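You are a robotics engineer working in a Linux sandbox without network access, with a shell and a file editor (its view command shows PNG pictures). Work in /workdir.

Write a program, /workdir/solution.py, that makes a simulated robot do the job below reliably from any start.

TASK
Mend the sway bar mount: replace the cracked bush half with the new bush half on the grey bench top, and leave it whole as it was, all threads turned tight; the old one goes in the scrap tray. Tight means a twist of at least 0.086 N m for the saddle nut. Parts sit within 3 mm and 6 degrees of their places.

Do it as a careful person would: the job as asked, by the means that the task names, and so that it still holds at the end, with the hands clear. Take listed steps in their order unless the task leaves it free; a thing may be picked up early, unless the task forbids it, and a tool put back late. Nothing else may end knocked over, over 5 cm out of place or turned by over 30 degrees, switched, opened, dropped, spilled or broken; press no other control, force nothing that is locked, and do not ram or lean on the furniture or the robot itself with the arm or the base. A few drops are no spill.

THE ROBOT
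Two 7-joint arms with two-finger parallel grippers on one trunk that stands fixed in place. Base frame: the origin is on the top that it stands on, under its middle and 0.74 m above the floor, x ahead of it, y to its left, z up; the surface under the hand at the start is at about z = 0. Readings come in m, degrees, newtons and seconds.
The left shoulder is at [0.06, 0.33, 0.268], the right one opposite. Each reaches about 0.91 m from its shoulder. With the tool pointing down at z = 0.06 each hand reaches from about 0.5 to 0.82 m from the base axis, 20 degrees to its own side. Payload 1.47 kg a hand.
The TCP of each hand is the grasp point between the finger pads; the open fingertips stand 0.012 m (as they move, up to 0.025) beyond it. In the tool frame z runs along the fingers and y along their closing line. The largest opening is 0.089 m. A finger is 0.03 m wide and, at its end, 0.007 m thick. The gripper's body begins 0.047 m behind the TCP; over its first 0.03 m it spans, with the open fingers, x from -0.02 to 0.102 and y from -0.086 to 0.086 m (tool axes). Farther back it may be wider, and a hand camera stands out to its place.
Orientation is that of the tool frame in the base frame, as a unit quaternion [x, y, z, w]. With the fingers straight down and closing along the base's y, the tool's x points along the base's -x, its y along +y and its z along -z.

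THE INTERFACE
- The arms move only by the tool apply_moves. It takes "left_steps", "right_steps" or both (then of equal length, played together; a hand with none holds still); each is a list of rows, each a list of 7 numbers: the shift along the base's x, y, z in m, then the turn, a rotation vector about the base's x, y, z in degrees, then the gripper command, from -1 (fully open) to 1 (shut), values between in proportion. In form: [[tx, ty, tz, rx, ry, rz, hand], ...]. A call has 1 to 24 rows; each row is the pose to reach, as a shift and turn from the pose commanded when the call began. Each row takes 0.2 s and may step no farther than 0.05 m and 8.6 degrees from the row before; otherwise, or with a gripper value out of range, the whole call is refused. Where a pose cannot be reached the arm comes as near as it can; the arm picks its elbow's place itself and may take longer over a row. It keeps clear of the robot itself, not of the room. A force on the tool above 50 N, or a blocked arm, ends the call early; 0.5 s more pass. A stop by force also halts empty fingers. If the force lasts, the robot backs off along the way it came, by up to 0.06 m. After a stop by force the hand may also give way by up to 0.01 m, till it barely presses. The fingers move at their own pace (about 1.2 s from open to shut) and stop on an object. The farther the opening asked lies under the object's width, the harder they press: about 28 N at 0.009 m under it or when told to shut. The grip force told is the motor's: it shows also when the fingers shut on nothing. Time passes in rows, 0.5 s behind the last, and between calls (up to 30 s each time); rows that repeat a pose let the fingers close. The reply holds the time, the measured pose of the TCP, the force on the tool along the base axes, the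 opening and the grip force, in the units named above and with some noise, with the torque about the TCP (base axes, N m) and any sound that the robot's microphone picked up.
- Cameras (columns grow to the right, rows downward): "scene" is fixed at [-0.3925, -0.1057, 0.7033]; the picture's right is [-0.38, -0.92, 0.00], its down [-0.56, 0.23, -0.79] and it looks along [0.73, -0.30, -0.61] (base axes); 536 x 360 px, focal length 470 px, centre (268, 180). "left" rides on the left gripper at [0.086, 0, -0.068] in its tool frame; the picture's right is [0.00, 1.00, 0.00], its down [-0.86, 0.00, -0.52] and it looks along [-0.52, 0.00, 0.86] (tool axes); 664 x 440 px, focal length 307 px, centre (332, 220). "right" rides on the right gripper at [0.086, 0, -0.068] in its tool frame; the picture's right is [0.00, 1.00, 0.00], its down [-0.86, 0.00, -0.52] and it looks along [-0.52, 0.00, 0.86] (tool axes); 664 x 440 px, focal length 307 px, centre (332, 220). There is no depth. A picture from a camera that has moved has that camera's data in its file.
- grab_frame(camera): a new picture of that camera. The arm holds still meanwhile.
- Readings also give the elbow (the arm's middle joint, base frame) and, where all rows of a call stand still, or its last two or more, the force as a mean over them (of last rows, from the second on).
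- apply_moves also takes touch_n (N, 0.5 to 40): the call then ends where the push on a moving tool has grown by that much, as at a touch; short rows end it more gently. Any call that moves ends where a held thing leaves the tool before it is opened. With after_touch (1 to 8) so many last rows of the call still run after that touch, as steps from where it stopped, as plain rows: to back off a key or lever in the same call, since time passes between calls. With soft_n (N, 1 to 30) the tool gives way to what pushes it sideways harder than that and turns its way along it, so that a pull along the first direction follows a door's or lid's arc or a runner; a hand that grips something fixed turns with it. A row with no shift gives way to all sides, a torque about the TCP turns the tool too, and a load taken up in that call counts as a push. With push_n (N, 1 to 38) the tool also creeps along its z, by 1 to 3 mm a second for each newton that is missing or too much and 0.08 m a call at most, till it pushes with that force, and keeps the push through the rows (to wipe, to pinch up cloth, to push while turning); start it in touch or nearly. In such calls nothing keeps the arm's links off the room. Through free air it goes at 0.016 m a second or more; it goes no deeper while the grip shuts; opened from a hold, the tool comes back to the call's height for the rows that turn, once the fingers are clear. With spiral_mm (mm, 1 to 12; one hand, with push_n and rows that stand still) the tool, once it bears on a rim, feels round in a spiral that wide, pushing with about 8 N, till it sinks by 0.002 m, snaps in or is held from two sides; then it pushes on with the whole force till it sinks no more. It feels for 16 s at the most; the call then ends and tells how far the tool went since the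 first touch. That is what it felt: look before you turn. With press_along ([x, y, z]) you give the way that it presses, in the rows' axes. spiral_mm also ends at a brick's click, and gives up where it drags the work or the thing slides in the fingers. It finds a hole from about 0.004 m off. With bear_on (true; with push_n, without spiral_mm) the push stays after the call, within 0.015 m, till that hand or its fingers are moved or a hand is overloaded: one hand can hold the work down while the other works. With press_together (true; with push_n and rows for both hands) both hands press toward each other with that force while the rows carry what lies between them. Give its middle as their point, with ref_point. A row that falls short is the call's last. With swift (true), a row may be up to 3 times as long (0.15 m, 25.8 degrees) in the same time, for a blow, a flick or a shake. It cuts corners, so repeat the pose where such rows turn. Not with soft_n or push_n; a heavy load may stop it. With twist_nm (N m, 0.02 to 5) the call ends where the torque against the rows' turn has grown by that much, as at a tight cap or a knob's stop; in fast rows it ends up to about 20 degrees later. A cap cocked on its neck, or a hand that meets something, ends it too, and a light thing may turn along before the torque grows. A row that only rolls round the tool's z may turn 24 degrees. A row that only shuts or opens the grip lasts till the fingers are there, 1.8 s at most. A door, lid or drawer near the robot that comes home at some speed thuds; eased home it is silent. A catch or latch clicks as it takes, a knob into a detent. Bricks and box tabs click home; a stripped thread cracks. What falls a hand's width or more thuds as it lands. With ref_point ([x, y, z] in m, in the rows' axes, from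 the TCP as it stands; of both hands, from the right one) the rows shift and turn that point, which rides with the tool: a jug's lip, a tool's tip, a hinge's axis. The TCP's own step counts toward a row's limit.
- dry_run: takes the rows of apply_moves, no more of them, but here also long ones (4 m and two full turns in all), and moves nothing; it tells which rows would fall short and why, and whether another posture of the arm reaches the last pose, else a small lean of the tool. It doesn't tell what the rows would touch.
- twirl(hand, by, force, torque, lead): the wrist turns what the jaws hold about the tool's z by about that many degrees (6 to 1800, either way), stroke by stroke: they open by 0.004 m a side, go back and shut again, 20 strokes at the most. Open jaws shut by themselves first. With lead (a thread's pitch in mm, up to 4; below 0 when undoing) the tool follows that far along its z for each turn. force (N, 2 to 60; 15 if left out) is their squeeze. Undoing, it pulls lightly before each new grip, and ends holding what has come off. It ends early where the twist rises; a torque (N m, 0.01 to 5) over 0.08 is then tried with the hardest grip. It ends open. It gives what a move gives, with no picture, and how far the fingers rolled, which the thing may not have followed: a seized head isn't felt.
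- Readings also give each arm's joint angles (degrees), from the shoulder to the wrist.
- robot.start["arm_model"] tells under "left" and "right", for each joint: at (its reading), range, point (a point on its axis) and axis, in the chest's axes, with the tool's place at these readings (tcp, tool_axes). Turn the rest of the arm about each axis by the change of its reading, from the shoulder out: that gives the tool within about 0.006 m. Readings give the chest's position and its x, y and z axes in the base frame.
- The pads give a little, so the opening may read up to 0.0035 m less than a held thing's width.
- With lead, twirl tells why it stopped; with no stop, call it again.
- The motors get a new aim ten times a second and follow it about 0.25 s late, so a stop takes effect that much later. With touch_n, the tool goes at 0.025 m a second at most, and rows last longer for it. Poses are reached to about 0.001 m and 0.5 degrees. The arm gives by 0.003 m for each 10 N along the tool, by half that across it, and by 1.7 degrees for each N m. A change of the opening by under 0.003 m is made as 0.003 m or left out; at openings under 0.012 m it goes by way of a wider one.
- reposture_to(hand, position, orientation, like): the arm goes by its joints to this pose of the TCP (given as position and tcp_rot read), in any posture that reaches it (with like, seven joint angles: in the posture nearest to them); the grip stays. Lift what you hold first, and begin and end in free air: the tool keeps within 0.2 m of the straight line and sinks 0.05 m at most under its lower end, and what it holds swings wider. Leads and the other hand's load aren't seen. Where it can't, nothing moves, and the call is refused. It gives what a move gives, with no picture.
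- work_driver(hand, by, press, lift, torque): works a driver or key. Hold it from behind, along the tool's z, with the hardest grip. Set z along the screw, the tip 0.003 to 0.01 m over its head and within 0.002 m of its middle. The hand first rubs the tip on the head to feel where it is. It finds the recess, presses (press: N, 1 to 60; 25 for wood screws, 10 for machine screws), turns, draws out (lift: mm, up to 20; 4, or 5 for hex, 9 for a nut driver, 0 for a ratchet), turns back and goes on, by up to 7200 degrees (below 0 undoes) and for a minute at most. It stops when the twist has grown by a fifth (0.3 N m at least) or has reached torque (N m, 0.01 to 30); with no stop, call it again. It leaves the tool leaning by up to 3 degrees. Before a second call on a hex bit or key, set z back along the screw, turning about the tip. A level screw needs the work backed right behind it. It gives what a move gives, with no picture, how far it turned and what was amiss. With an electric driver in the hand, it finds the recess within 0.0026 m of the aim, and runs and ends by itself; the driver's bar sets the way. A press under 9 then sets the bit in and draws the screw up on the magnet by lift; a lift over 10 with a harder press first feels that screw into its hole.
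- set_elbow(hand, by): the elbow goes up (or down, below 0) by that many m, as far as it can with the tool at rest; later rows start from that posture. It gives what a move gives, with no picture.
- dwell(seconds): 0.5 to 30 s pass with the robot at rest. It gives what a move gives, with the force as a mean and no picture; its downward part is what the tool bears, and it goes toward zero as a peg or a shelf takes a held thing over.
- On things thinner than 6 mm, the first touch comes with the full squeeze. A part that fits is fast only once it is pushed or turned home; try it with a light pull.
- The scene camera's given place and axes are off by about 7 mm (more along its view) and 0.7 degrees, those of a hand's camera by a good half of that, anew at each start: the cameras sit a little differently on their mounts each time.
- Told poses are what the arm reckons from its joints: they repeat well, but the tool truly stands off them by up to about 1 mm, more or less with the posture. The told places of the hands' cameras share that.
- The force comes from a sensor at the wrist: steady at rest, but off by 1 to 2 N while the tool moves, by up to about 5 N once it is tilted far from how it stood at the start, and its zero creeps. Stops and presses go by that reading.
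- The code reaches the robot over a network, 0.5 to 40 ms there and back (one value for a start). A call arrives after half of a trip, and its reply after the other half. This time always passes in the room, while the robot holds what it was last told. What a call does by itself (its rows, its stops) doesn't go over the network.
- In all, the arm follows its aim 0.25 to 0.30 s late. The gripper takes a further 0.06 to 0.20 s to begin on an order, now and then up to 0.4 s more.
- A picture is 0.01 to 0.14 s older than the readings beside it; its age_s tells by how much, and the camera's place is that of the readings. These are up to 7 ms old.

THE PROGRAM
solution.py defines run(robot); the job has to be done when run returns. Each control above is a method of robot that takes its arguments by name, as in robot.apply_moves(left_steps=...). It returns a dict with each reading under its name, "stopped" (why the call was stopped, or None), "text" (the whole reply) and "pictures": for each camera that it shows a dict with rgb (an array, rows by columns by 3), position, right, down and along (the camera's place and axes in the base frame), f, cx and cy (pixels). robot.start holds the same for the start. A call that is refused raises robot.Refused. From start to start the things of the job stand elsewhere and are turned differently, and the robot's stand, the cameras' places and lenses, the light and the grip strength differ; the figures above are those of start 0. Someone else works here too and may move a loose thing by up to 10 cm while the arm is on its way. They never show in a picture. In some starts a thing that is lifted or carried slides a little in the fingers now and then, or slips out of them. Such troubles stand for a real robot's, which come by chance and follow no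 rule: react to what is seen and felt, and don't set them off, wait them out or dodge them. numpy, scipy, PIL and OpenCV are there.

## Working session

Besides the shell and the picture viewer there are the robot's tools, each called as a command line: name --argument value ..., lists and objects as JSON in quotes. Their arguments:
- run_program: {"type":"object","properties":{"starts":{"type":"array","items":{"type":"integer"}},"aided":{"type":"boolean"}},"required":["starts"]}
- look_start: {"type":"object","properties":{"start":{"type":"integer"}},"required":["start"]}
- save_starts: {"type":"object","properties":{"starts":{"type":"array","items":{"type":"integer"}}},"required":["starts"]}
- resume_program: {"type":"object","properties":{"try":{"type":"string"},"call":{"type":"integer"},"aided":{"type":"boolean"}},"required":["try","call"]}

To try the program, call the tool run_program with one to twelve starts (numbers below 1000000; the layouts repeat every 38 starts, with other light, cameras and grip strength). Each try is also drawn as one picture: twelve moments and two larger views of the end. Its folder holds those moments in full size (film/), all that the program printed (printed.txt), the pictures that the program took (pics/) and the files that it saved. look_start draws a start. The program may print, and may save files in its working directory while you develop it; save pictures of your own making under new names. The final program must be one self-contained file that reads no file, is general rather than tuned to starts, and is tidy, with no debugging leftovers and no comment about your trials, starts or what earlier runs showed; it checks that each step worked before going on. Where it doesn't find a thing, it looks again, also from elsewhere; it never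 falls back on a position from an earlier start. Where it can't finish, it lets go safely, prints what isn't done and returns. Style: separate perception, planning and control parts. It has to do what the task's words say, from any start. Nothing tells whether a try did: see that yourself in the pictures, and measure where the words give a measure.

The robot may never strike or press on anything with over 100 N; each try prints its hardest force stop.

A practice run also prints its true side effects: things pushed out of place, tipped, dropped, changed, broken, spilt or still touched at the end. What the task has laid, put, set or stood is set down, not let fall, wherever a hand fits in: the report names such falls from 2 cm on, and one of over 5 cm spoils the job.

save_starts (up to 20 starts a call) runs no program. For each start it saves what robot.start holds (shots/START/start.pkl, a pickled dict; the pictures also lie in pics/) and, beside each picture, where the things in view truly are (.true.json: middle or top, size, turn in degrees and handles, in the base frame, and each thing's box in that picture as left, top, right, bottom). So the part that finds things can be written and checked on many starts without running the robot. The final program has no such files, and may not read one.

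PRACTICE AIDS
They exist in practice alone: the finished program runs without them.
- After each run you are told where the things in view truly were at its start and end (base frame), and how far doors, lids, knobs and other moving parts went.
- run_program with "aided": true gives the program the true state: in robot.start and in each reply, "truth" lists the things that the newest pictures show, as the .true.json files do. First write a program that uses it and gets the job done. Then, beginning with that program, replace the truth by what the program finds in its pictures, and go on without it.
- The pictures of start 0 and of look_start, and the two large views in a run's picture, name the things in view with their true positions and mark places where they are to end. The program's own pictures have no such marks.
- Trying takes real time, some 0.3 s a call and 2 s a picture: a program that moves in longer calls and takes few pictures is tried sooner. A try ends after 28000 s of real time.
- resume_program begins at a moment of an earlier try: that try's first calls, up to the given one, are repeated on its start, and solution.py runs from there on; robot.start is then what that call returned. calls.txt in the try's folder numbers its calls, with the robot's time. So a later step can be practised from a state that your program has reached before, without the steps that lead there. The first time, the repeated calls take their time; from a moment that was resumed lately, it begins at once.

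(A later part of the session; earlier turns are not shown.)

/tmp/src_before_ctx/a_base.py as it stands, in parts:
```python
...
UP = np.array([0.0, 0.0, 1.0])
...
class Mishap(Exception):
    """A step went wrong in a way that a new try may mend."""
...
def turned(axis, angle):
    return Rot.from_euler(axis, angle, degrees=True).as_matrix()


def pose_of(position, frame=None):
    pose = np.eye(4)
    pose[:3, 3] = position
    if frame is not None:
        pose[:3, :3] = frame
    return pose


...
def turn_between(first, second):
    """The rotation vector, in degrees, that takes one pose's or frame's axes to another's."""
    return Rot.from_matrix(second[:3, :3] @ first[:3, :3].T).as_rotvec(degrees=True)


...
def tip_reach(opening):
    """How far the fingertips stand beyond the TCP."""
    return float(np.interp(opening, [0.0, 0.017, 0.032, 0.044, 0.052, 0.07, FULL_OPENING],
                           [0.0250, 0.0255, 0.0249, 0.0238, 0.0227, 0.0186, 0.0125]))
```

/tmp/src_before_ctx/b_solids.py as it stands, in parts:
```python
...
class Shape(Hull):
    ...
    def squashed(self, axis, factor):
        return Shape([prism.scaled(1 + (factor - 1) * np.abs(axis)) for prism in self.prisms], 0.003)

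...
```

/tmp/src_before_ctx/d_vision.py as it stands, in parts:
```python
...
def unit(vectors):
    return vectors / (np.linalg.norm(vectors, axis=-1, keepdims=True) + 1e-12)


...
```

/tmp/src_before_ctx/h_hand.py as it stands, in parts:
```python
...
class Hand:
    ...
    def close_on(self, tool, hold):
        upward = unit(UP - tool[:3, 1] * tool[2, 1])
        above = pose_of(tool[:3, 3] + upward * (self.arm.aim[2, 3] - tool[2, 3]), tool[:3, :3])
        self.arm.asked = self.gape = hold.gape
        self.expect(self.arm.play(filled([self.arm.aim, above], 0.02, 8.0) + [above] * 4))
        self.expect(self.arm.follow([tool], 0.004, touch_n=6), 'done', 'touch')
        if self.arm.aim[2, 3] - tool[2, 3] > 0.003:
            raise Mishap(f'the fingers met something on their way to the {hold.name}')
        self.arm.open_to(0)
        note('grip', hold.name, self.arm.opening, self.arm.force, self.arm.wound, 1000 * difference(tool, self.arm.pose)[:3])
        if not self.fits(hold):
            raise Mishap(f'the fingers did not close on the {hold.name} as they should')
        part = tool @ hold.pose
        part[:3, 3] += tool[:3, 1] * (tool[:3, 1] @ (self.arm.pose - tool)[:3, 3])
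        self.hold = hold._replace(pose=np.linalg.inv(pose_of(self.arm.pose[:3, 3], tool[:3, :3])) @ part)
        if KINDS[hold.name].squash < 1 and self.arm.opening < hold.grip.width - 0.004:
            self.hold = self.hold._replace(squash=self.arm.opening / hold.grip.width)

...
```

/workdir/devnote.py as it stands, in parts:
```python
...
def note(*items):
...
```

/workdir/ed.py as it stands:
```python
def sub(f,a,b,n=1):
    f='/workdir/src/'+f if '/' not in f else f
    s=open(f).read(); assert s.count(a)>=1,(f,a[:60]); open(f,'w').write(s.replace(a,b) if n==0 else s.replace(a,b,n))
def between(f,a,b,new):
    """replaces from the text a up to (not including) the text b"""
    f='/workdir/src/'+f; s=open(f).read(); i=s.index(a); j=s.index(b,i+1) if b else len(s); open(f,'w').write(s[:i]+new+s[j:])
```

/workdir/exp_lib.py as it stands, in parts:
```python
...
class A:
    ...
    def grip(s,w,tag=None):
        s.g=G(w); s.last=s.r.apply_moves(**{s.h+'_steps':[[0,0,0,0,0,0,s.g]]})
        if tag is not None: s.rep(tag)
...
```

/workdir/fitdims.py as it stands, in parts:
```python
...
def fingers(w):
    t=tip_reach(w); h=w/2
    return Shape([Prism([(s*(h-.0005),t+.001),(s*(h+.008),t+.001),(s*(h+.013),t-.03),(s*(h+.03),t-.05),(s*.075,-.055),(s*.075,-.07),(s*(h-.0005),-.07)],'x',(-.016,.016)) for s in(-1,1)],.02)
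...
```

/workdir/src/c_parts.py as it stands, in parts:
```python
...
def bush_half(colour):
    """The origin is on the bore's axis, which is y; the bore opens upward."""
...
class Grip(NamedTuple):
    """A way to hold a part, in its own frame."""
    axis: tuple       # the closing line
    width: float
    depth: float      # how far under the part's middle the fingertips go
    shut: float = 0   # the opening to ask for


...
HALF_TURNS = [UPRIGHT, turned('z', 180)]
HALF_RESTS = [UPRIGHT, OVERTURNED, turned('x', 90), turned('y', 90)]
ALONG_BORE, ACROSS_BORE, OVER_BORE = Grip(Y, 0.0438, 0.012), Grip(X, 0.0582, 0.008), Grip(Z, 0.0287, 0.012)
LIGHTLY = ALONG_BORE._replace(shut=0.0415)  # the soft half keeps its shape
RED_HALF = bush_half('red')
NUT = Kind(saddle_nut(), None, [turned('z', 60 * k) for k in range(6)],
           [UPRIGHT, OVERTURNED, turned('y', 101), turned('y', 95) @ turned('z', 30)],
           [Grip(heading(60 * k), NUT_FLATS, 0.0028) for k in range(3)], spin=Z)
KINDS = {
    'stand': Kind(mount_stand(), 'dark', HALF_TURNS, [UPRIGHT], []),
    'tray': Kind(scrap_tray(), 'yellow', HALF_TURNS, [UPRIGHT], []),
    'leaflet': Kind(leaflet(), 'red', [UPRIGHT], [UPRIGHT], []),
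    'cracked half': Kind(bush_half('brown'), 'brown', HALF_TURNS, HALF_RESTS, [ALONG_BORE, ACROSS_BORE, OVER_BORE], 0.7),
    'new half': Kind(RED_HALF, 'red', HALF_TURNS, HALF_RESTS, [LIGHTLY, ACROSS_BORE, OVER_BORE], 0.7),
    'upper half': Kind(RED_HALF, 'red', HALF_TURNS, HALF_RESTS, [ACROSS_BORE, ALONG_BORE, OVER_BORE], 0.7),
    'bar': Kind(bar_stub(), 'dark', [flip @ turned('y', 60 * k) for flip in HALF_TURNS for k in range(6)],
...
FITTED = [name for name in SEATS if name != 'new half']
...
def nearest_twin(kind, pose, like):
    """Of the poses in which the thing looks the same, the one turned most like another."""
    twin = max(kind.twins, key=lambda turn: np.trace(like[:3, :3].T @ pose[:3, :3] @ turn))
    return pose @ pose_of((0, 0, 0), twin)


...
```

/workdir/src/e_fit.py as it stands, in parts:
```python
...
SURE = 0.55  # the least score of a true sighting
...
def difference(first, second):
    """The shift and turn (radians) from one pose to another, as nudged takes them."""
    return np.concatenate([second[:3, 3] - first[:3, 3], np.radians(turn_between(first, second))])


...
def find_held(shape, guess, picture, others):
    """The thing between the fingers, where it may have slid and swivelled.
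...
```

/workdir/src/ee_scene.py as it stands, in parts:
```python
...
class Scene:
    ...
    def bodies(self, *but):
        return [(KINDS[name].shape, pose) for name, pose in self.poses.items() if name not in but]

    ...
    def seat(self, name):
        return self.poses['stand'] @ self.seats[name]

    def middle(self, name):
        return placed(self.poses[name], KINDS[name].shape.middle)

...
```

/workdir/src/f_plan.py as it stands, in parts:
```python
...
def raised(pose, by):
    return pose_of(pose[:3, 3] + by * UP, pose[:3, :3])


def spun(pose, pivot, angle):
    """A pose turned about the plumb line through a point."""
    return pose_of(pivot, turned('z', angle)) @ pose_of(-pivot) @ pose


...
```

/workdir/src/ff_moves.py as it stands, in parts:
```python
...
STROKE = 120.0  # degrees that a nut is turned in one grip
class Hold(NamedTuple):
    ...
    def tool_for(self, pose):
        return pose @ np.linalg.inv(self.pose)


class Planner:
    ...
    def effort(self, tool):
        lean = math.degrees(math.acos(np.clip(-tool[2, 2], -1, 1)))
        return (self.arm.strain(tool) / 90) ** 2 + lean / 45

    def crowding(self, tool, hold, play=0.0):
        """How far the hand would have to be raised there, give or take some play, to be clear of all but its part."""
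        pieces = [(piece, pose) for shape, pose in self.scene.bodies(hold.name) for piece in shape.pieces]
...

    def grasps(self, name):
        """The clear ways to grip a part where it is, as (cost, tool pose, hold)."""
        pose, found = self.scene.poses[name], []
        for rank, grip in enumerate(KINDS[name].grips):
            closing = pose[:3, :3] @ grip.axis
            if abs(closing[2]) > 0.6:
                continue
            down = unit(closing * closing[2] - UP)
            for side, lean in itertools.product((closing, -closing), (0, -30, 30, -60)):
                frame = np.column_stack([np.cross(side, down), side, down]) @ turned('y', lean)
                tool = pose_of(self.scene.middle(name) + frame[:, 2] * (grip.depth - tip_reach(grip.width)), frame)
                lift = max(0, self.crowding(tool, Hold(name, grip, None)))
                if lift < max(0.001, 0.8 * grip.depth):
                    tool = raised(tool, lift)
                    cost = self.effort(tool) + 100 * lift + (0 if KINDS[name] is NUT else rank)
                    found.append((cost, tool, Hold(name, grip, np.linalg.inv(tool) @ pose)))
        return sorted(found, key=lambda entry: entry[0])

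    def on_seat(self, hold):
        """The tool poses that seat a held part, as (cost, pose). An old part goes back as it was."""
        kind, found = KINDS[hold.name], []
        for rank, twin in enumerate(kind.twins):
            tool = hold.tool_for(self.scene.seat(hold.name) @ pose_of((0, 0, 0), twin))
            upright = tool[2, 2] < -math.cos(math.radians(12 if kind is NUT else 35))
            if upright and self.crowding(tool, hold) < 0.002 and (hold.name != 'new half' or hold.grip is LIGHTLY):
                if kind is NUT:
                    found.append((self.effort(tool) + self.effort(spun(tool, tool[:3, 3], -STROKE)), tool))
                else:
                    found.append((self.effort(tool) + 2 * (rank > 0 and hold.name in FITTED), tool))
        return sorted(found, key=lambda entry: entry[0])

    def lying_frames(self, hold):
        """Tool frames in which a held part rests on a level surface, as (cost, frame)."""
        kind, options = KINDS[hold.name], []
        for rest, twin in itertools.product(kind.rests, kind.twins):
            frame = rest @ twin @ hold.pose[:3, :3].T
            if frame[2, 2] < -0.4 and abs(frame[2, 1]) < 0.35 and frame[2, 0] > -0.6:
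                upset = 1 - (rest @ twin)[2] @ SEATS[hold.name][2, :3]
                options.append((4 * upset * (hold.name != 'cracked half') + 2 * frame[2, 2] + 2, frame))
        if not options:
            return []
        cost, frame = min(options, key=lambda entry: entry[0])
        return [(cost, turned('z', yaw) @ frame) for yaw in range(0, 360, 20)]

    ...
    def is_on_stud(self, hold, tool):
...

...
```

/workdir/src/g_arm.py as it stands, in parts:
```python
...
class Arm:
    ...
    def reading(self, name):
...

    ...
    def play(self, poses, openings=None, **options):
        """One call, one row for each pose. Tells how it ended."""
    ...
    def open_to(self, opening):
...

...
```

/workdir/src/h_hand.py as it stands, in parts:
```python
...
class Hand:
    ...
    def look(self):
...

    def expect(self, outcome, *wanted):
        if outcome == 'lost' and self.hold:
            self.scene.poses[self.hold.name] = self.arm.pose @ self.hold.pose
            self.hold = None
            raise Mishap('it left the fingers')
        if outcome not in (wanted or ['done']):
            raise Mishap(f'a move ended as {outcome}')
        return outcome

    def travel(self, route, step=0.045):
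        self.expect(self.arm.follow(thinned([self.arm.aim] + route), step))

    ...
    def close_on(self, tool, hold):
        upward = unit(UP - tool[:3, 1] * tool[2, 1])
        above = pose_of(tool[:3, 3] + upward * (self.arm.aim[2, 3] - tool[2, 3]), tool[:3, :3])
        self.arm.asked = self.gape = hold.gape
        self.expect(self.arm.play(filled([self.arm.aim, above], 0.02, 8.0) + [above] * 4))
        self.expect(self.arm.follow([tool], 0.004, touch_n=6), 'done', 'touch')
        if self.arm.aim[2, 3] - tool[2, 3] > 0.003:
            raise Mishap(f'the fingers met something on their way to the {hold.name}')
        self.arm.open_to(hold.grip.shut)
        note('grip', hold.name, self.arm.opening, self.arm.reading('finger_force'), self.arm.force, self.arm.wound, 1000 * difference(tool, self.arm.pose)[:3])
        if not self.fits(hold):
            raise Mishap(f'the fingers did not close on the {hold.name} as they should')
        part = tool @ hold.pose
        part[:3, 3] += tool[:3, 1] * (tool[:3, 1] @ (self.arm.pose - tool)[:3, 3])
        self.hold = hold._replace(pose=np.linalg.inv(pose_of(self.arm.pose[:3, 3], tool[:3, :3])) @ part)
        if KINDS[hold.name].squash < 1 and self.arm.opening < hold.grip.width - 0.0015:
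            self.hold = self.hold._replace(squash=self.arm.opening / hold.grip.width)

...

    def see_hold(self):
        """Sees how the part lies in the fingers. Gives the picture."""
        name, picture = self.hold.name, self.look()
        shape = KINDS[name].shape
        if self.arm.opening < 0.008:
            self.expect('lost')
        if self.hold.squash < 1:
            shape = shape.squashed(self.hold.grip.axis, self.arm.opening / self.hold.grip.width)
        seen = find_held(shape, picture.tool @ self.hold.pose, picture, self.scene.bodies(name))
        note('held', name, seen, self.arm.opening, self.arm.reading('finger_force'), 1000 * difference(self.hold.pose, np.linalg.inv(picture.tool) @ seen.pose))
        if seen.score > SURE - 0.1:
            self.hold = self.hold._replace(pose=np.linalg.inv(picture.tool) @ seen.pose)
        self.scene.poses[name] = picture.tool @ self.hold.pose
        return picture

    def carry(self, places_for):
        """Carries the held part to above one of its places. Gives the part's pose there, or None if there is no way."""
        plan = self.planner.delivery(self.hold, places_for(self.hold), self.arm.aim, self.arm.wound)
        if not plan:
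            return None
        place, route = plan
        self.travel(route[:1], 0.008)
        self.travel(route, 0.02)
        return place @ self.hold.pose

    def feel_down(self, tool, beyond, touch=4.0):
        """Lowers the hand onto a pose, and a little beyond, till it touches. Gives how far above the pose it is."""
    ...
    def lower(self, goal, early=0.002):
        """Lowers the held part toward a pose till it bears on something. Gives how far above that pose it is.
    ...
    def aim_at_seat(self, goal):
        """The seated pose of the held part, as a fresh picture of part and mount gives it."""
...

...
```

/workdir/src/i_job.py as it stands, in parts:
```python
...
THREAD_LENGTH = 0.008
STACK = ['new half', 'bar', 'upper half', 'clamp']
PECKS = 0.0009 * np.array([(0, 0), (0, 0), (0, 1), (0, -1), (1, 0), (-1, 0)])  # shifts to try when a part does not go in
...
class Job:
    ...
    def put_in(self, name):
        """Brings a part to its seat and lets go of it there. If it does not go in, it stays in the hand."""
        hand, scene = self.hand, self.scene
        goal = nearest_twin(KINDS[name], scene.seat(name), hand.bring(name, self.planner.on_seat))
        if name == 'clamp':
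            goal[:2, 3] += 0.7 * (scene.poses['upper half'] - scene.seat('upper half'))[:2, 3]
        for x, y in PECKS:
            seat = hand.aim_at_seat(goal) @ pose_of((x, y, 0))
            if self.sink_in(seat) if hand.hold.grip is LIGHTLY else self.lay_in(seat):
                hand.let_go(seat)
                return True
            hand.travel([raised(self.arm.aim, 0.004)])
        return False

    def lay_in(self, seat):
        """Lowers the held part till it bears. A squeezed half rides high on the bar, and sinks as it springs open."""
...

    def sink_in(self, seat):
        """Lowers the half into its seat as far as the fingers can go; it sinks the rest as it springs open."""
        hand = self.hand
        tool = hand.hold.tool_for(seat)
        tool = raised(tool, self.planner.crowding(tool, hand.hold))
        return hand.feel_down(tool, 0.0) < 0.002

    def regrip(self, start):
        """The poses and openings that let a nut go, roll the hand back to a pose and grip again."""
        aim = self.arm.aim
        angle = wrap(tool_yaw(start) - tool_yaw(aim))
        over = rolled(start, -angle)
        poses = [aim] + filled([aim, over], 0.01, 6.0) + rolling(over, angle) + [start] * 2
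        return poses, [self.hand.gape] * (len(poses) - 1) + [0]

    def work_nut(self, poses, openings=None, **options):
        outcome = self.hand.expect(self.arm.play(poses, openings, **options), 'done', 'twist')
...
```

```bash
cd /workdir && grep -v '^STEP\|^pic' runs/031_start0/log.txt | cut -c1-250; ls runs/031_start0/pics/*.png | xargs -n1 basename | tr '\n' ' '
```

```text
new half [ 0.2038 -0.4765  0.0286] y85.1 t0.0 e0.82 c1.00 n175 s0.88
new half [ 0.2039 -0.4765  0.0286] y84.9 t0.0 e0.85 c1.00 n175 s0.90
grip new half 0.0423 1.5 [-0.11, 0.23, 0.34] 10.3595 [0.3618, 0.1146, -0.2269]
held new half [ 0.2123 -0.2548  0.0989] y135.2 t0.5 e0.77 c0.96 n136 s0.84 0.0431 3.5 [-0.3, 0.1, 3.2, 2.5, -6.0, -4.6]
stand [ 2.120e-01 -2.548e-01  1.000e-04] y-44.8 t0.1 e0.79 c0.90 n166 s0.83
offset [-0.5, 0.3, 0.1, -0.6, -0.2, 1.9]
down done [0.5623, -0.1951, 0.1814] [-0.1, 0.1, -0.3]
held new half [ 0.213  -0.2549  0.073 ] y134.7 t0.2 e0.74 c0.96 n135 s0.81 0.0431 3.9 [0.6, -0.1, 2.8, 1.7, 4.9, 5.7]
sway [-0.7, 0.5, 25.1] [0.05, 0.1, -0.37] 0.042 1.0
!! lost stopped in row 3 (right hand): the held thing left the tool; the commanded pose is now the measured one []
sway [-0.4, -0.0, 23.6] [-0.7, -0.7, -0.3] 0.042 1.0
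sway [0.1, -0.3, 22.7] [-1.6, -1.9, 0.6] 0.0423 2.7
sway [0.1, -0.2, 22.6] [-0.8, -0.6, 0.0] 0.0423 2.0
sway [-0.5, 0.4, 21.3] [0.7, 0.9, 0.0] 0.042 1.4
sway [-0.2, 0.5, 20.1] [0.07, 0.06, 0.15] 0.0417 0.1
sway [0.0, -0.5, 19.2] [-0.05, 0.06, 0.06] 0.0417 0.0
sway [-0.1, -0.5, 18.1] [0.13, 0.1, 0.04] 0.0417 0.1
sway [-0.3, 0.3, 17.4] [0.17, 0.18, 0.08] 0.0417 0.0
held new half [ 0.2127 -0.255   0.0495] y135.4 t0.4 e0.83 c0.97 n119 s0.88 0.0417 0.0 [-0.3, -0.7, 13.7, -2.8, 2.8, -11.8]
down [-0.3, 0.3, 12.4] [0.15, 0.25, 0.1] 0.0417 0.1
down [-0.4, -0.2, 9.5] [-0.4, 0.2, 6.5] 0.0423 2.3
down [-0.4, 0.2, 4.8] [-0.3, 0.3, 3.4] 0.042 1.6
down [-0.2, -0.0, 1.7] [-0.5, -0.2, 3.1] 0.042 1.3
down [-0.2534, 0.0248, 0.581] [-0.3, -0.2, 2.1] 0.042 1.2
held new half [ 0.2102 -0.253   0.0474] y135.0 t1.0 e0.79 c0.94 n97 s0.84 0.042 1.2 [-3.2, 0.6, -14.3, -0.1, -23.3, 8.2]
cage [-0.2533, 0.0247, 0.481] [-0.06, -0.03, 0.32] 0.0451 0.1
measured new half [ 0.2118 -0.2551  0.0494] y135.0 t1.0 e0.82 c1.00 n331 s0.88 [-0.1, -0.4, 0.7] [0.7, -0.7, -0.1]
207_right.png 211_right.png 218_right.png 222_right.png 232_right.png 238_right.png 245_right.png 248_right.png 
```

```bash
cd /workdir && ls shots/0/pics; cat shots/0/pics/*right*.true.json | head -c 1500; echo; cat runs/025_start0/*.json 2>/dev/null | head -c 600; ls runs/025_start0 runs/025_start0/film
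```

```text
000_left.json
000_left.png
000_left.true.json
000_right.json
000_right.png
000_right.true.json
000_scene.json
000_scene.png
000_scene.true.json
{"time_s": 0.0, "things": [{"name": "bush half", "centre": [0.204, -0.476, 0.014], "size": [0.065, 0.044, 0.029], "yaw": 85.0, "tilt": 0, "foot_top_z": [0.0, 0.029]}, {"name": "bar stub", "centre": [0.212, -0.255, 0.048], "size": [0.053, 0.124, 0.046], "yaw": -45.0, "tilt": 3, "foot_top_z": [0.024, 0.073], "box": [644, 0, 664, 20]}, {"name": "bush half", "centre": [0.212, -0.255, 0.063], "size": [0.065, 0.044, 0.029], "yaw": -45.0, "tilt": 180, "foot_top_z": [0.049, 0.078]}, {"name": "saddle clamp", "centre": [0.212, -0.255, 0.066], "size": [0.164, 0.032, 0.034], "yaw": -45.0, "tilt": 0, "foot_top_z": [0.049, 0.083], "box": [553, 0, 614, 36]}, {"name": "saddle nut", "centre": [0.165, -0.208, 0.061], "size": [0.021, 0.02, 0.013], "yaw": -45.0, "tilt": 0, "foot_top_z": [0.054, 0.067]}, {"name": "saddle nut", "centre": [0.259, -0.301, 0.061], "size": [0.021, 0.02, 0.013], "yaw": -45.0, "tilt": 0, "foot_top_z": [0.054, 0.067], "box": [569, 0, 604, 21]}, {"name": "cracked bush half", "centre": [0.212, -0.255, 0.034], "size": [0.065, 0.044, 0.029], "yaw": -45.0, "tilt": 0, "foot_top_z": [0.02, 0.049]}, {"name": "tray", "top": [0.422, -0.352, 0.004], "size": [0.144, 0.114], "yaw": 152.0}, {"name": "leaflet", "centre": [0.404, -0.029, 0.133], "size": [0.42, 0.193, 0.265], "yaw": -42.0, "tilt": 0, "foot_top_z": [0.0, 0.265], "box": [529, 116, 664, 342]}, {"name": "scrap tray", "centre": [0.422, -0.352, 0.015], "size": [0.15, 0.12, 0.03], "yaw": 152.0, "tilt": 0, "foot_top_z": [0.0, 0.
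runs/025_start0:
calls.txt
film
film.png
log.txt
pics
printed.txt
solution.py
state0.pkl
state1.pkl
state10.pkl
state11.pkl
state12.pkl
state13.pkl
state14.pkl
state2.pkl
state3.pkl
state4.pkl
state5.pkl
state6.pkl
state7.pkl
state8.pkl
state9.pkl

runs/025_start0/film:
00_400s.png
01_422s.png
02_445s.png
03_496s.png
04_522s.png
05_551s.png
06_580s.png
07_613s.png
08_645s.png
09_719s.png
10_762s.png
11_797s.png
```

```bash
cd /workdir
cat > /tmp/e4.py <<'E'
import sys; sys.path.insert(0,'/workdir')
from ed import *
sub('c_parts.py',"LIGHTLY = ALONG_BORE._replace(shut=0.0415)  # the soft half keeps its shape\n","")
sub('c_parts.py',"    shut: float = 0   # the opening to ask for\n","")
sub('c_parts.py',"[LIGHTLY, ACROSS_BORE, OVER_BORE]","[ALONG_BORE, ACROSS_BORE, OVER_BORE]")
sub('h_hand.py',"hold.grip.shut","0")
sub('h_hand.py',"hold.grip.width - 0.0015:","hold.grip.width - 0.004:")
sub('ff_moves.py',"""            if upright and self.crowding(tool, hold) < 0.002 and (hold.name != 'new half' or hold.grip is LIGHTLY):""",
"""            jams = hold.name == 'new half' and hold.grip is not ALONG_BORE  # it would spring open into the seat's walls
            if upright and not jams and self.crowding(tool, hold._replace(squash=1.0)) < 0.002:""")
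sub('i_job.py',"if self.sink_in(seat) if hand.hold.grip is LIGHTLY else self.lay_in(seat):","if self.sink_in(seat) if name == 'new half' and hand.hold.squash < 1 else self.lay_in(seat):")
between('i_job.py','    def sink_in','    def regrip','''    def sink_in(self, seat):
        """The squeezed half is too short for its seat: it is stood on the walls, let grow there and swayed in."""
        hand, arm = self.hand, self.arm
        if hand.lower(seat, ON_WALLS + 0.003) > ON_WALLS + 0.003:
            return False
        tool, side = hand.hold.tool_for(seat), 0.0008 * seat[:3, 1]
        arm.play([arm.aim] * 5, [ALONG_BORE.width - 0.0023] * 5)
        note('eased', arm.opening, arm.reading('finger_force'), arm.force)
        for height, way in zip(np.arange(ON_WALLS - 0.001, 0.014, -0.001), itertools.cycle((1, 0, -1, 0))):
            arm.play([raised(pose_of(way * side) @ tool, height)] * 2)
            note('sway', 1000 * difference(tool, arm.pose)[:3] @ seat[:3, :3], arm.opening, arm.reading('finger_force'), arm.force)
        arm.open_to(ALONG_BORE.width + 0.002)
        arm.play([pose_of(1.5 * way * side) @ arm.aim for way in (1, 1, -1, -1, 0, 0)])
        return True

''')
sub('i_job.py',"STACK = [","ON_WALLS = 0.0245  # how far above its seat a half stands when its flanges rest on the seat's walls\nSTACK = [")
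E
python3 /tmp/e4.py; python3 resume.py x20 9
```

```text
1983 lines
x20 call 168
```

resume_program --try "020_start0" --call 168

```text
start 0: the program ran to its end; ended at 459 s after 68 calls; force stops 0; side effects: bm lower is still touched; picture: runs/032_start0/film.png
truly, at the start (base frame, m): bush half middle [0.204, -0.476, 0.014], turned 85.0 degrees; bar stub middle [0.212, -0.255, 0.048], turned -45.0 degrees; bush half middle [0.212, -0.255, 0.063], turned -45.0 degrees; saddle clamp middle [0.212, -0.255, 0.066], turned -45.0 degrees; saddle nut middle [0.165, -0.208, 0.061], turned -45.0 degrees; saddle nut middle [0.259, -0.301, 0.061], turned -45.0 degrees; cracked bush half middle [0.212, -0.255, 0.034], turned -45.0 degrees; tray top [0.422, -0.352, 0.004], turned 152.0 degrees; leaflet middle [0.404, -0.029, 0.133], turned -42.0 degrees; scrap tray middle [0.422, -0.352, 0.015], turned 152.0 degrees
truly, at the end (base frame, m): 
MISHAP the new half does not sit right
MISHAP the fingers did not close on the new half as they should
Stopped: the new half is nowhere to be seen. Not done: fit the new half; fit the bar; fit the upper half; fit the clamp; tighten the first nut; tighten the second nut; check the mount.
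```

```bash
cd /workdir && grep -v '^pic\|^stroke [0-9]' runs/032_start0/log.txt | cut -c1-200 | tail -n +10
```

```text
STEP fit the new half 360.5 9
new half [ 0.2036 -0.4766  0.0286] y85.0 t0.0 e0.84 c1.00 n175 s0.89
new half [ 0.2038 -0.4765  0.0286] y84.9 t0.0 e0.83 c1.00 n173 s0.89
grip new half 0.0305 26.6 [0.3, 0.3, 2.5] 10.4378 [0.9, 0.0, 0.9]
held new half [ 0.212  -0.2542  0.1029] y135.4 t0.4 e0.78 c0.95 n114 s0.84 0.0305 25.9 [-0.5, 0.2, -0.1, -1.4, -3.6, -5.9]
stand [ 2.118e-01 -2.547e-01  1.000e-04] y-44.8 t0.1 e0.79 c0.89 n172 s0.83
offset [-0.7, 0.4, 0.1, -0.7, -0.3, 2.4]
down touch [0.4, 0.3, 22.7] [0.3, 0.1, 0.6]
eased 0.0423 1.4 [0.26, 0.34, 0.17]
sway [0.1, -0.4, 23.6] 0.0423 1.2 [3.0, 0.0, -0.2]
sway [0.0, 0.5, 22.2] 0.0507 0.1 [0.3, 0.1, 0.1]
sway [-0.1, -1.5, 22.8] 0.042 1.0 [1.4, 0.7, 2.9]
sway [-0.1, -1.4, 22.3] 0.0423 1.9 [2.0, 0.3, 4.6]
sway [-0.2, -1.4, 21.7] 0.0423 1.9 [1.3, 1.5, 7.6]
sway [-0.3, -1.5, 21.3] 0.0423 1.9 [1.2, 1.6, 7.9]
sway [-0.2, -2.8, 20.1] 0.0428 1.4 [1.2, 2.2, 8.3]
sway [-0.1, -3.5, 19.7] 0.0431 3.1 [0.7, 4.0, 10.1]
sway [-0.1, -3.4, 19.4] 0.0431 4.0 [2.2, 3.3, 11.2]
sway [-0.1, -4.3, 18.8] 0.0431 3.5 [2.5, 3.6, 11.8]
measured new half [ 0.2413 -0.2263  0.0387] y135.3 t74.6 e0.80 c0.95 n346 s0.85 [0.2, 26.8, 0.5] [-74.6, -0.3, 0.0]
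MISHAP the new half does not sit right
new half [ 0.2409 -0.2264  0.0387] y135.3 t74.6 e0.82 c1.00 n199 s0.88
grip new half 0.0123 27.9 [-0.9, -0.3, 3.7] -13.0532 [-0.1, 0.1, 1.7]
MISHAP the fingers did not close on the new half as they should
new half [ 0.2334 -0.2345  0.0387] y135.1 t74.6 e0.25 c0.00 n186 s0.17
```

```bash
cd /workdir && grep -n '' runs/032_start0/calls.txt | sed -n '180,215p' | cut -d: -f2 | tr '\n' ';'; ls runs/032_start0/pics/*.png | xargs -n1 basename | tr '\n' ' '; python3 - <<'E'
import cv2,glob,numpy as np
fs=sorted(glob.glob('/workdir/runs/032_start0/pics/*.png'))[2:8]
ims=[(255*(cv2.imread(f)/255)**(1/1.5)).astype('u1')[60:440,110:560] for f in fs]
cv2.imwrite('/tmp/o.png',np.vstack([np.hstack(ims[:3]),np.hstack(ims[3:6])]))
E
```

```text
180 371.3 s dry_run;181 372.3 s apply_moves;182 376.7 s apply_moves;183 376.7 s grab_frame;184 378.0 s apply_moves;185 382.2 s apply_moves;186 384.2 s apply_moves;187 385.1 s apply_moves;188 386.8 s apply_moves;189 387.8 s apply_moves;190 388.8 s apply_moves;191 389.7 s apply_moves;192 390.7 s apply_moves;193 391.7 s apply_moves;194 392.7 s apply_moves;195 393.7 s apply_moves;196 394.7 s apply_moves;197 396.5 s apply_moves;198 398.3 s apply_moves;199 399.9 s apply_moves;200 401.1 s apply_moves;201 401.1 s dry_run;202 402.4 s apply_moves;203 402.5 s grab_frame;204 402.6 s dry_run;205 405.2 s apply_moves;206 405.3 s grab_frame;207 409.4 s apply_moves;208 410.2 s apply_moves;209 411.5 s dry_run;210 411.6 s dry_run;211 414.1 s apply_moves;212 414.2 s grab_frame;213 415.9 s apply_moves;214 419.3 s apply_moves;215 420.7 s apply_moves;207_right.png 211_right.png 218_right.png 240_right.png 243_right.png 249_right.png 259_right.png 262_right.png 265_right.png 268_right.png 272_right.png 275_right.png 
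```

View /tmp/o.png

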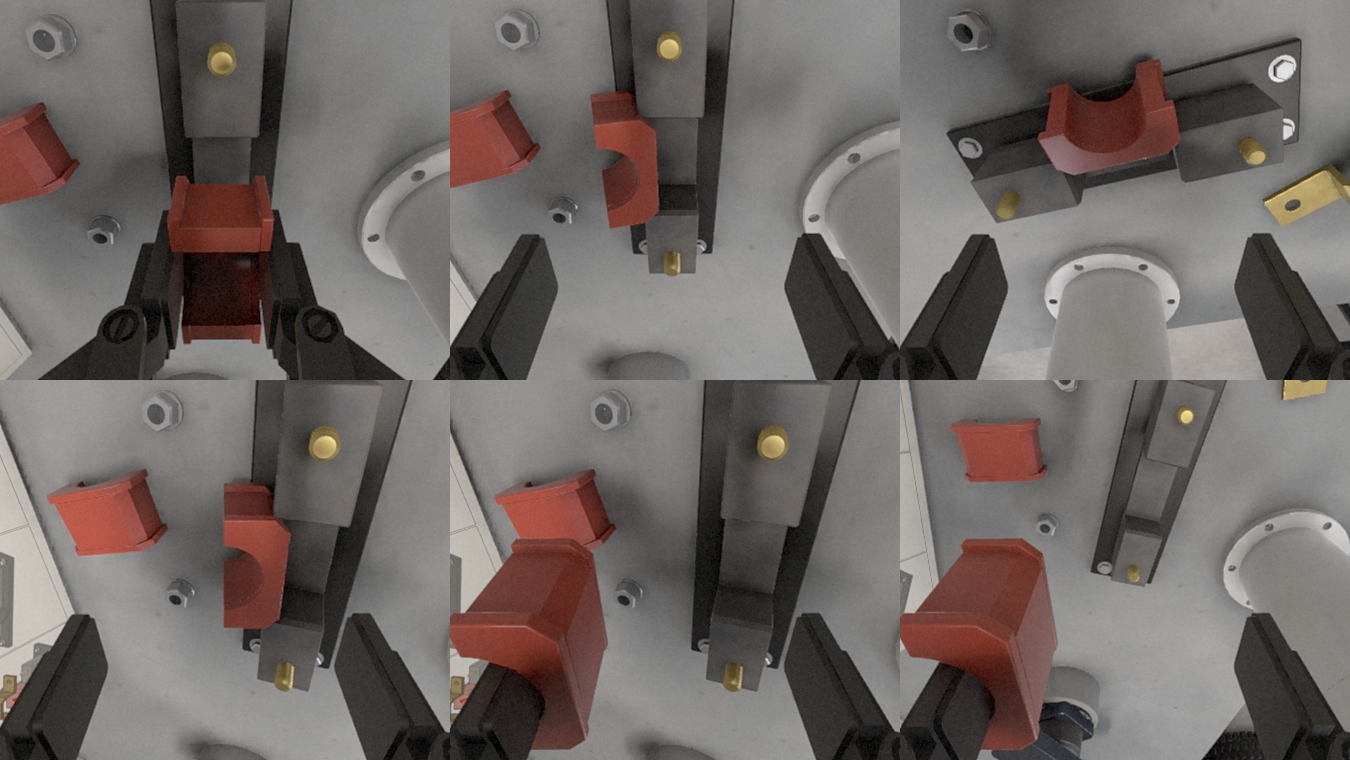

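```bash
cd /workdir
cat > /tmp/e5.py <<'E'
import sys; sys.path.insert(0,'/workdir')
from ed import *
sub('c_parts.py',"""    depth: float      # how far under the part's middle the fingertips go
""","""    depth: float      # how far under the part's middle the fingertips go
    shut: float = 0   # the opening to ask for
""")
between('c_parts.py',"ALONG_BORE, ACROSS_BORE, OVER_BORE =","RED_HALF =","""ALONG_BORE, ACROSS_BORE = Grip(Y, 0.0438, 0.012), Grip(X, 0.0582, 0.008)
BY_THE_RIMS = Grip(X, 0.0582, -0.006, 0.0552)  # shallow, to clear the seat's walls; light, so that the half keeps its shape
""")
sub('c_parts.py',"bush_half('brown'), 'brown', HALF_TURNS, HALF_RESTS, [ALONG_BORE, ACROSS_BORE, OVER_BORE]","bush_half('brown'), 'brown', HALF_TURNS, HALF_RESTS, [ALONG_BORE, ACROSS_BORE]")
sub('c_parts.py',"[ALONG_BORE, ACROSS_BORE, OVER_BORE]","[BY_THE_RIMS, ALONG_BORE, ACROSS_BORE]")
sub('c_parts.py',"[ACROSS_BORE, ALONG_BORE, OVER_BORE]","[ACROSS_BORE, ALONG_BORE]")
sub('h_hand.py',"self.arm.open_to(0)\n        note('grip'","self.arm.open_to(hold.grip.shut)\n        note('grip'")
sub('h_hand.py',"hold.grip.width - 0.004:","hold.grip.width - 0.0015:")
between('ff_moves.py',"    def grasps","    def lying_frames",'''    def grasps(self, name):
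        """The clear ways to grip a part where it is, as (cost, tool pose, hold)."""
        kind, pose, found = KINDS[name], self.scene.poses[name], []
        for rank, grip in enumerate(kind.grips):
            closing = pose[:3, :3] @ grip.axis
            if abs(closing[2]) > 0.72 or grip.shut and pose[2, 2] < 0.99:
                continue
            down = unit(closing * closing[2] - UP)
            for side, lean in itertools.product((closing, -closing), (0,) if grip.shut else (0, -30, 30, -60)):
                frame = np.column_stack([np.cross(side, down), side, down]) @ turned('y', lean)
                for aside in (0,) if grip.shut or self.scene.is_on_stud(name) else (0, -0.009, 0.009):
                    tool = pose_of(self.scene.middle(name) + frame @ (aside, 0, grip.depth - tip_reach(grip.width)), frame)
                    lift = max(0, self.crowding(tool, Hold(name, grip, None)))
                    if lift < max(0.001, 0.8 * grip.depth):
                        tool = raised(tool, lift)
                        cost = self.effort(tool) + 100 * (lift + abs(aside)) + rank * (kind is not NUT)
                        found.append((cost, tool, Hold(name, grip, np.linalg.inv(tool) @ pose)))
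                        break
        return sorted(found, key=lambda entry: entry[0])

    def on_seat(self, hold):
        """The tool poses that seat a held part, as (cost, pose). An old part goes back as it was."""
        kind, found = KINDS[hold.name], []
        if hold.name == 'new half' and hold.grip is not BY_THE_RIMS:
            return []
        for rank, twin in enumerate(kind.twins):
            tool = hold.tool_for(self.scene.seat(hold.name) @ pose_of((0, 0, 0), twin))
            upright = tool[2, 2] < -math.cos(math.radians(12 if kind is NUT else 35))
            if upright and self.crowding(tool, hold) < (0.016 if hold.grip is BY_THE_RIMS else 0.002):
                if kind is NUT:
                    found.append((self.effort(tool) + self.effort(spun(tool, tool[:3, 3], -STROKE)), tool))
                else:
                    found.append((self.effort(tool) + 2 * (rank > 0 and hold.name in FITTED), tool))
        return sorted(found, key=lambda entry: entry[0])

''')
sub('i_job.py',"name == 'new half' and hand.hold.squash < 1","hand.hold.grip is BY_THE_RIMS")
sub('i_job.py',"ON_WALLS = 0.0245  # how far above its seat a half stands when its flanges rest on the seat's walls\n","")
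between('i_job.py','    def sink_in','    def regrip','''    def sink_in(self, seat):
        """Lowers the half into its seat as far as the fingers can go. Tells whether it is in line to sink the rest."""
        hand = self.hand
        tool = hand.hold.tool_for(seat)
        if hand.feel_down(raised(tool, self.planner.crowding(tool, hand.hold)), 0.0) > 0.002:
            return False
        for _ in range(4):
            goal = hand.aim_at_seat(self.scene.seat('new half'))
            part = nearest_twin(KINDS['new half'], self.scene.poses['new half'], goal)
            error = difference(part, goal)[:3] @ goal[:3, 1]
            note('in line', 1000 * error, turn_between(goal, part))
            if np.linalg.norm(turn_between(goal, part)) > 4:
                return False
            if abs(error) < 0.0006:
                return True
            hand.expect(self.arm.play([pose_of(error * goal[:3, 1]) @ self.arm.aim] * 2))
        return False

''')
sub('i_job.py',"            hand.travel([raised(self.arm.aim, 0.004)])\n        return False","            hand.travel([raised(self.arm.aim, 0.02 if hand.hold.grip is BY_THE_RIMS else 0.004)], 0.004)\n        return False")
between('h_hand.py','    def expect','    def travel','''    def expect(self, outcome, *wanted):
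        if outcome == 'lost' and self.hold:
            self.see_hold()
        if outcome not in (wanted or ['done']):
            raise Mishap(f'a move ended as {outcome}')
        return outcome

''')
between('h_hand.py','    def see_hold','    def carry','''    def see_hold(self):
        """Sees how the part lies in the fingers. Gives the picture."""
        hold, picture = self.hold, self.look()
        self.scene.poses[hold.name] = picture.tool @ hold.pose
        self.hold = None
        if self.arm.opening < 0.008:
            raise Mishap(f'the {hold.name} left the fingers')
        shape = KINDS[hold.name].shape
        if hold.squash < 1:
            shape = shape.squashed(hold.grip.axis, self.arm.opening / hold.grip.width)
        seen = find_held(shape, picture.tool @ hold.pose, picture, self.scene.bodies(hold.name))
        note('held', hold.name, seen, self.arm.opening, self.arm.reading('finger_force'), 1000 * difference(hold.pose, np.linalg.inv(picture.tool) @ seen.pose))
        if seen.score > SURE - 0.1:
            self.scene.poses[hold.name] = seen.pose
        if hold.grip.shut and (seen.score < SURE or (np.linalg.inv(picture.tool) @ seen.pose)[2, 3] > tip_reach(hold.grip.width)):
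            raise Mishap(f'the {hold.name} left the fingers')
        self.hold = hold._replace(pose=np.linalg.inv(picture.tool) @ self.scene.poses[hold.name])
        return picture

''')
sub('h_hand.py',"self.travel(route[:1], 0.008)","self.travel(route[:1], 0.006)")
E
python3 /tmp/e5.py; python3 resume.py x20 9
```

```text
1992 lines
x20 call 168
```

resume_program --try "020_start0" --call 168

```text
start 0: the program ran to its end; ended at 902 s after 333 calls; force stops 0; side effects: none; picture: runs/033_start0/film.png
truly, at the start (base frame, m): bush half middle [0.204, -0.476, 0.014], turned 85.0 degrees; bar stub middle [0.212, -0.255, 0.048], turned -45.0 degrees; bush half middle [0.212, -0.255, 0.063], turned -45.0 degrees; saddle clamp middle [0.212, -0.255, 0.066], turned -45.0 degrees; saddle nut middle [0.165, -0.208, 0.061], turned -45.0 degrees; saddle nut middle [0.259, -0.301, 0.061], turned -45.0 degrees; cracked bush half middle [0.212, -0.255, 0.034], turned -45.0 degrees; tray top [0.422, -0.352, 0.004], turned 152.0 degrees; leaflet middle [0.404, -0.029, 0.133], turned -42.0 degrees; scrap tray middle [0.422, -0.352, 0.015], turned 152.0 degrees
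truly, at the end (base frame, m): bush half middle [0.212, -0.255, 0.034], turned 135.0 degrees; bar stub middle [0.212, -0.254, 0.047], turned -45.0 degrees; bush half middle [0.213, -0.255, 0.061], turned -45.0 degrees; saddle clamp middle [0.213, -0.254, 0.066], turned -45.0 degrees; saddle nut middle [0.165, -0.208, 0.061], turned -19.0 degrees; saddle nut middle [0.259, -0.301, 0.061], turned -16.0 degrees; cracked bush half middle [0.417, -0.352, 0.018], turned -60.0 degrees; tray top [0.422, -0.352, 0.004], turned 152.0 degrees; scrap tray middle [0.422, -0.352, 0.015], turned 152.0 degrees; leaflet middle [0.404, -0.029, 0.133], turned -42.0 degrees
MISHAP the new half left the fingers
MISHAP the bar does not sit right
MISHAP the bar does not sit right
MISHAP the upper half does not sit right
MISHAP the upper half does not sit right
MISHAP the clamp does not sit right
The mount is mended.
```

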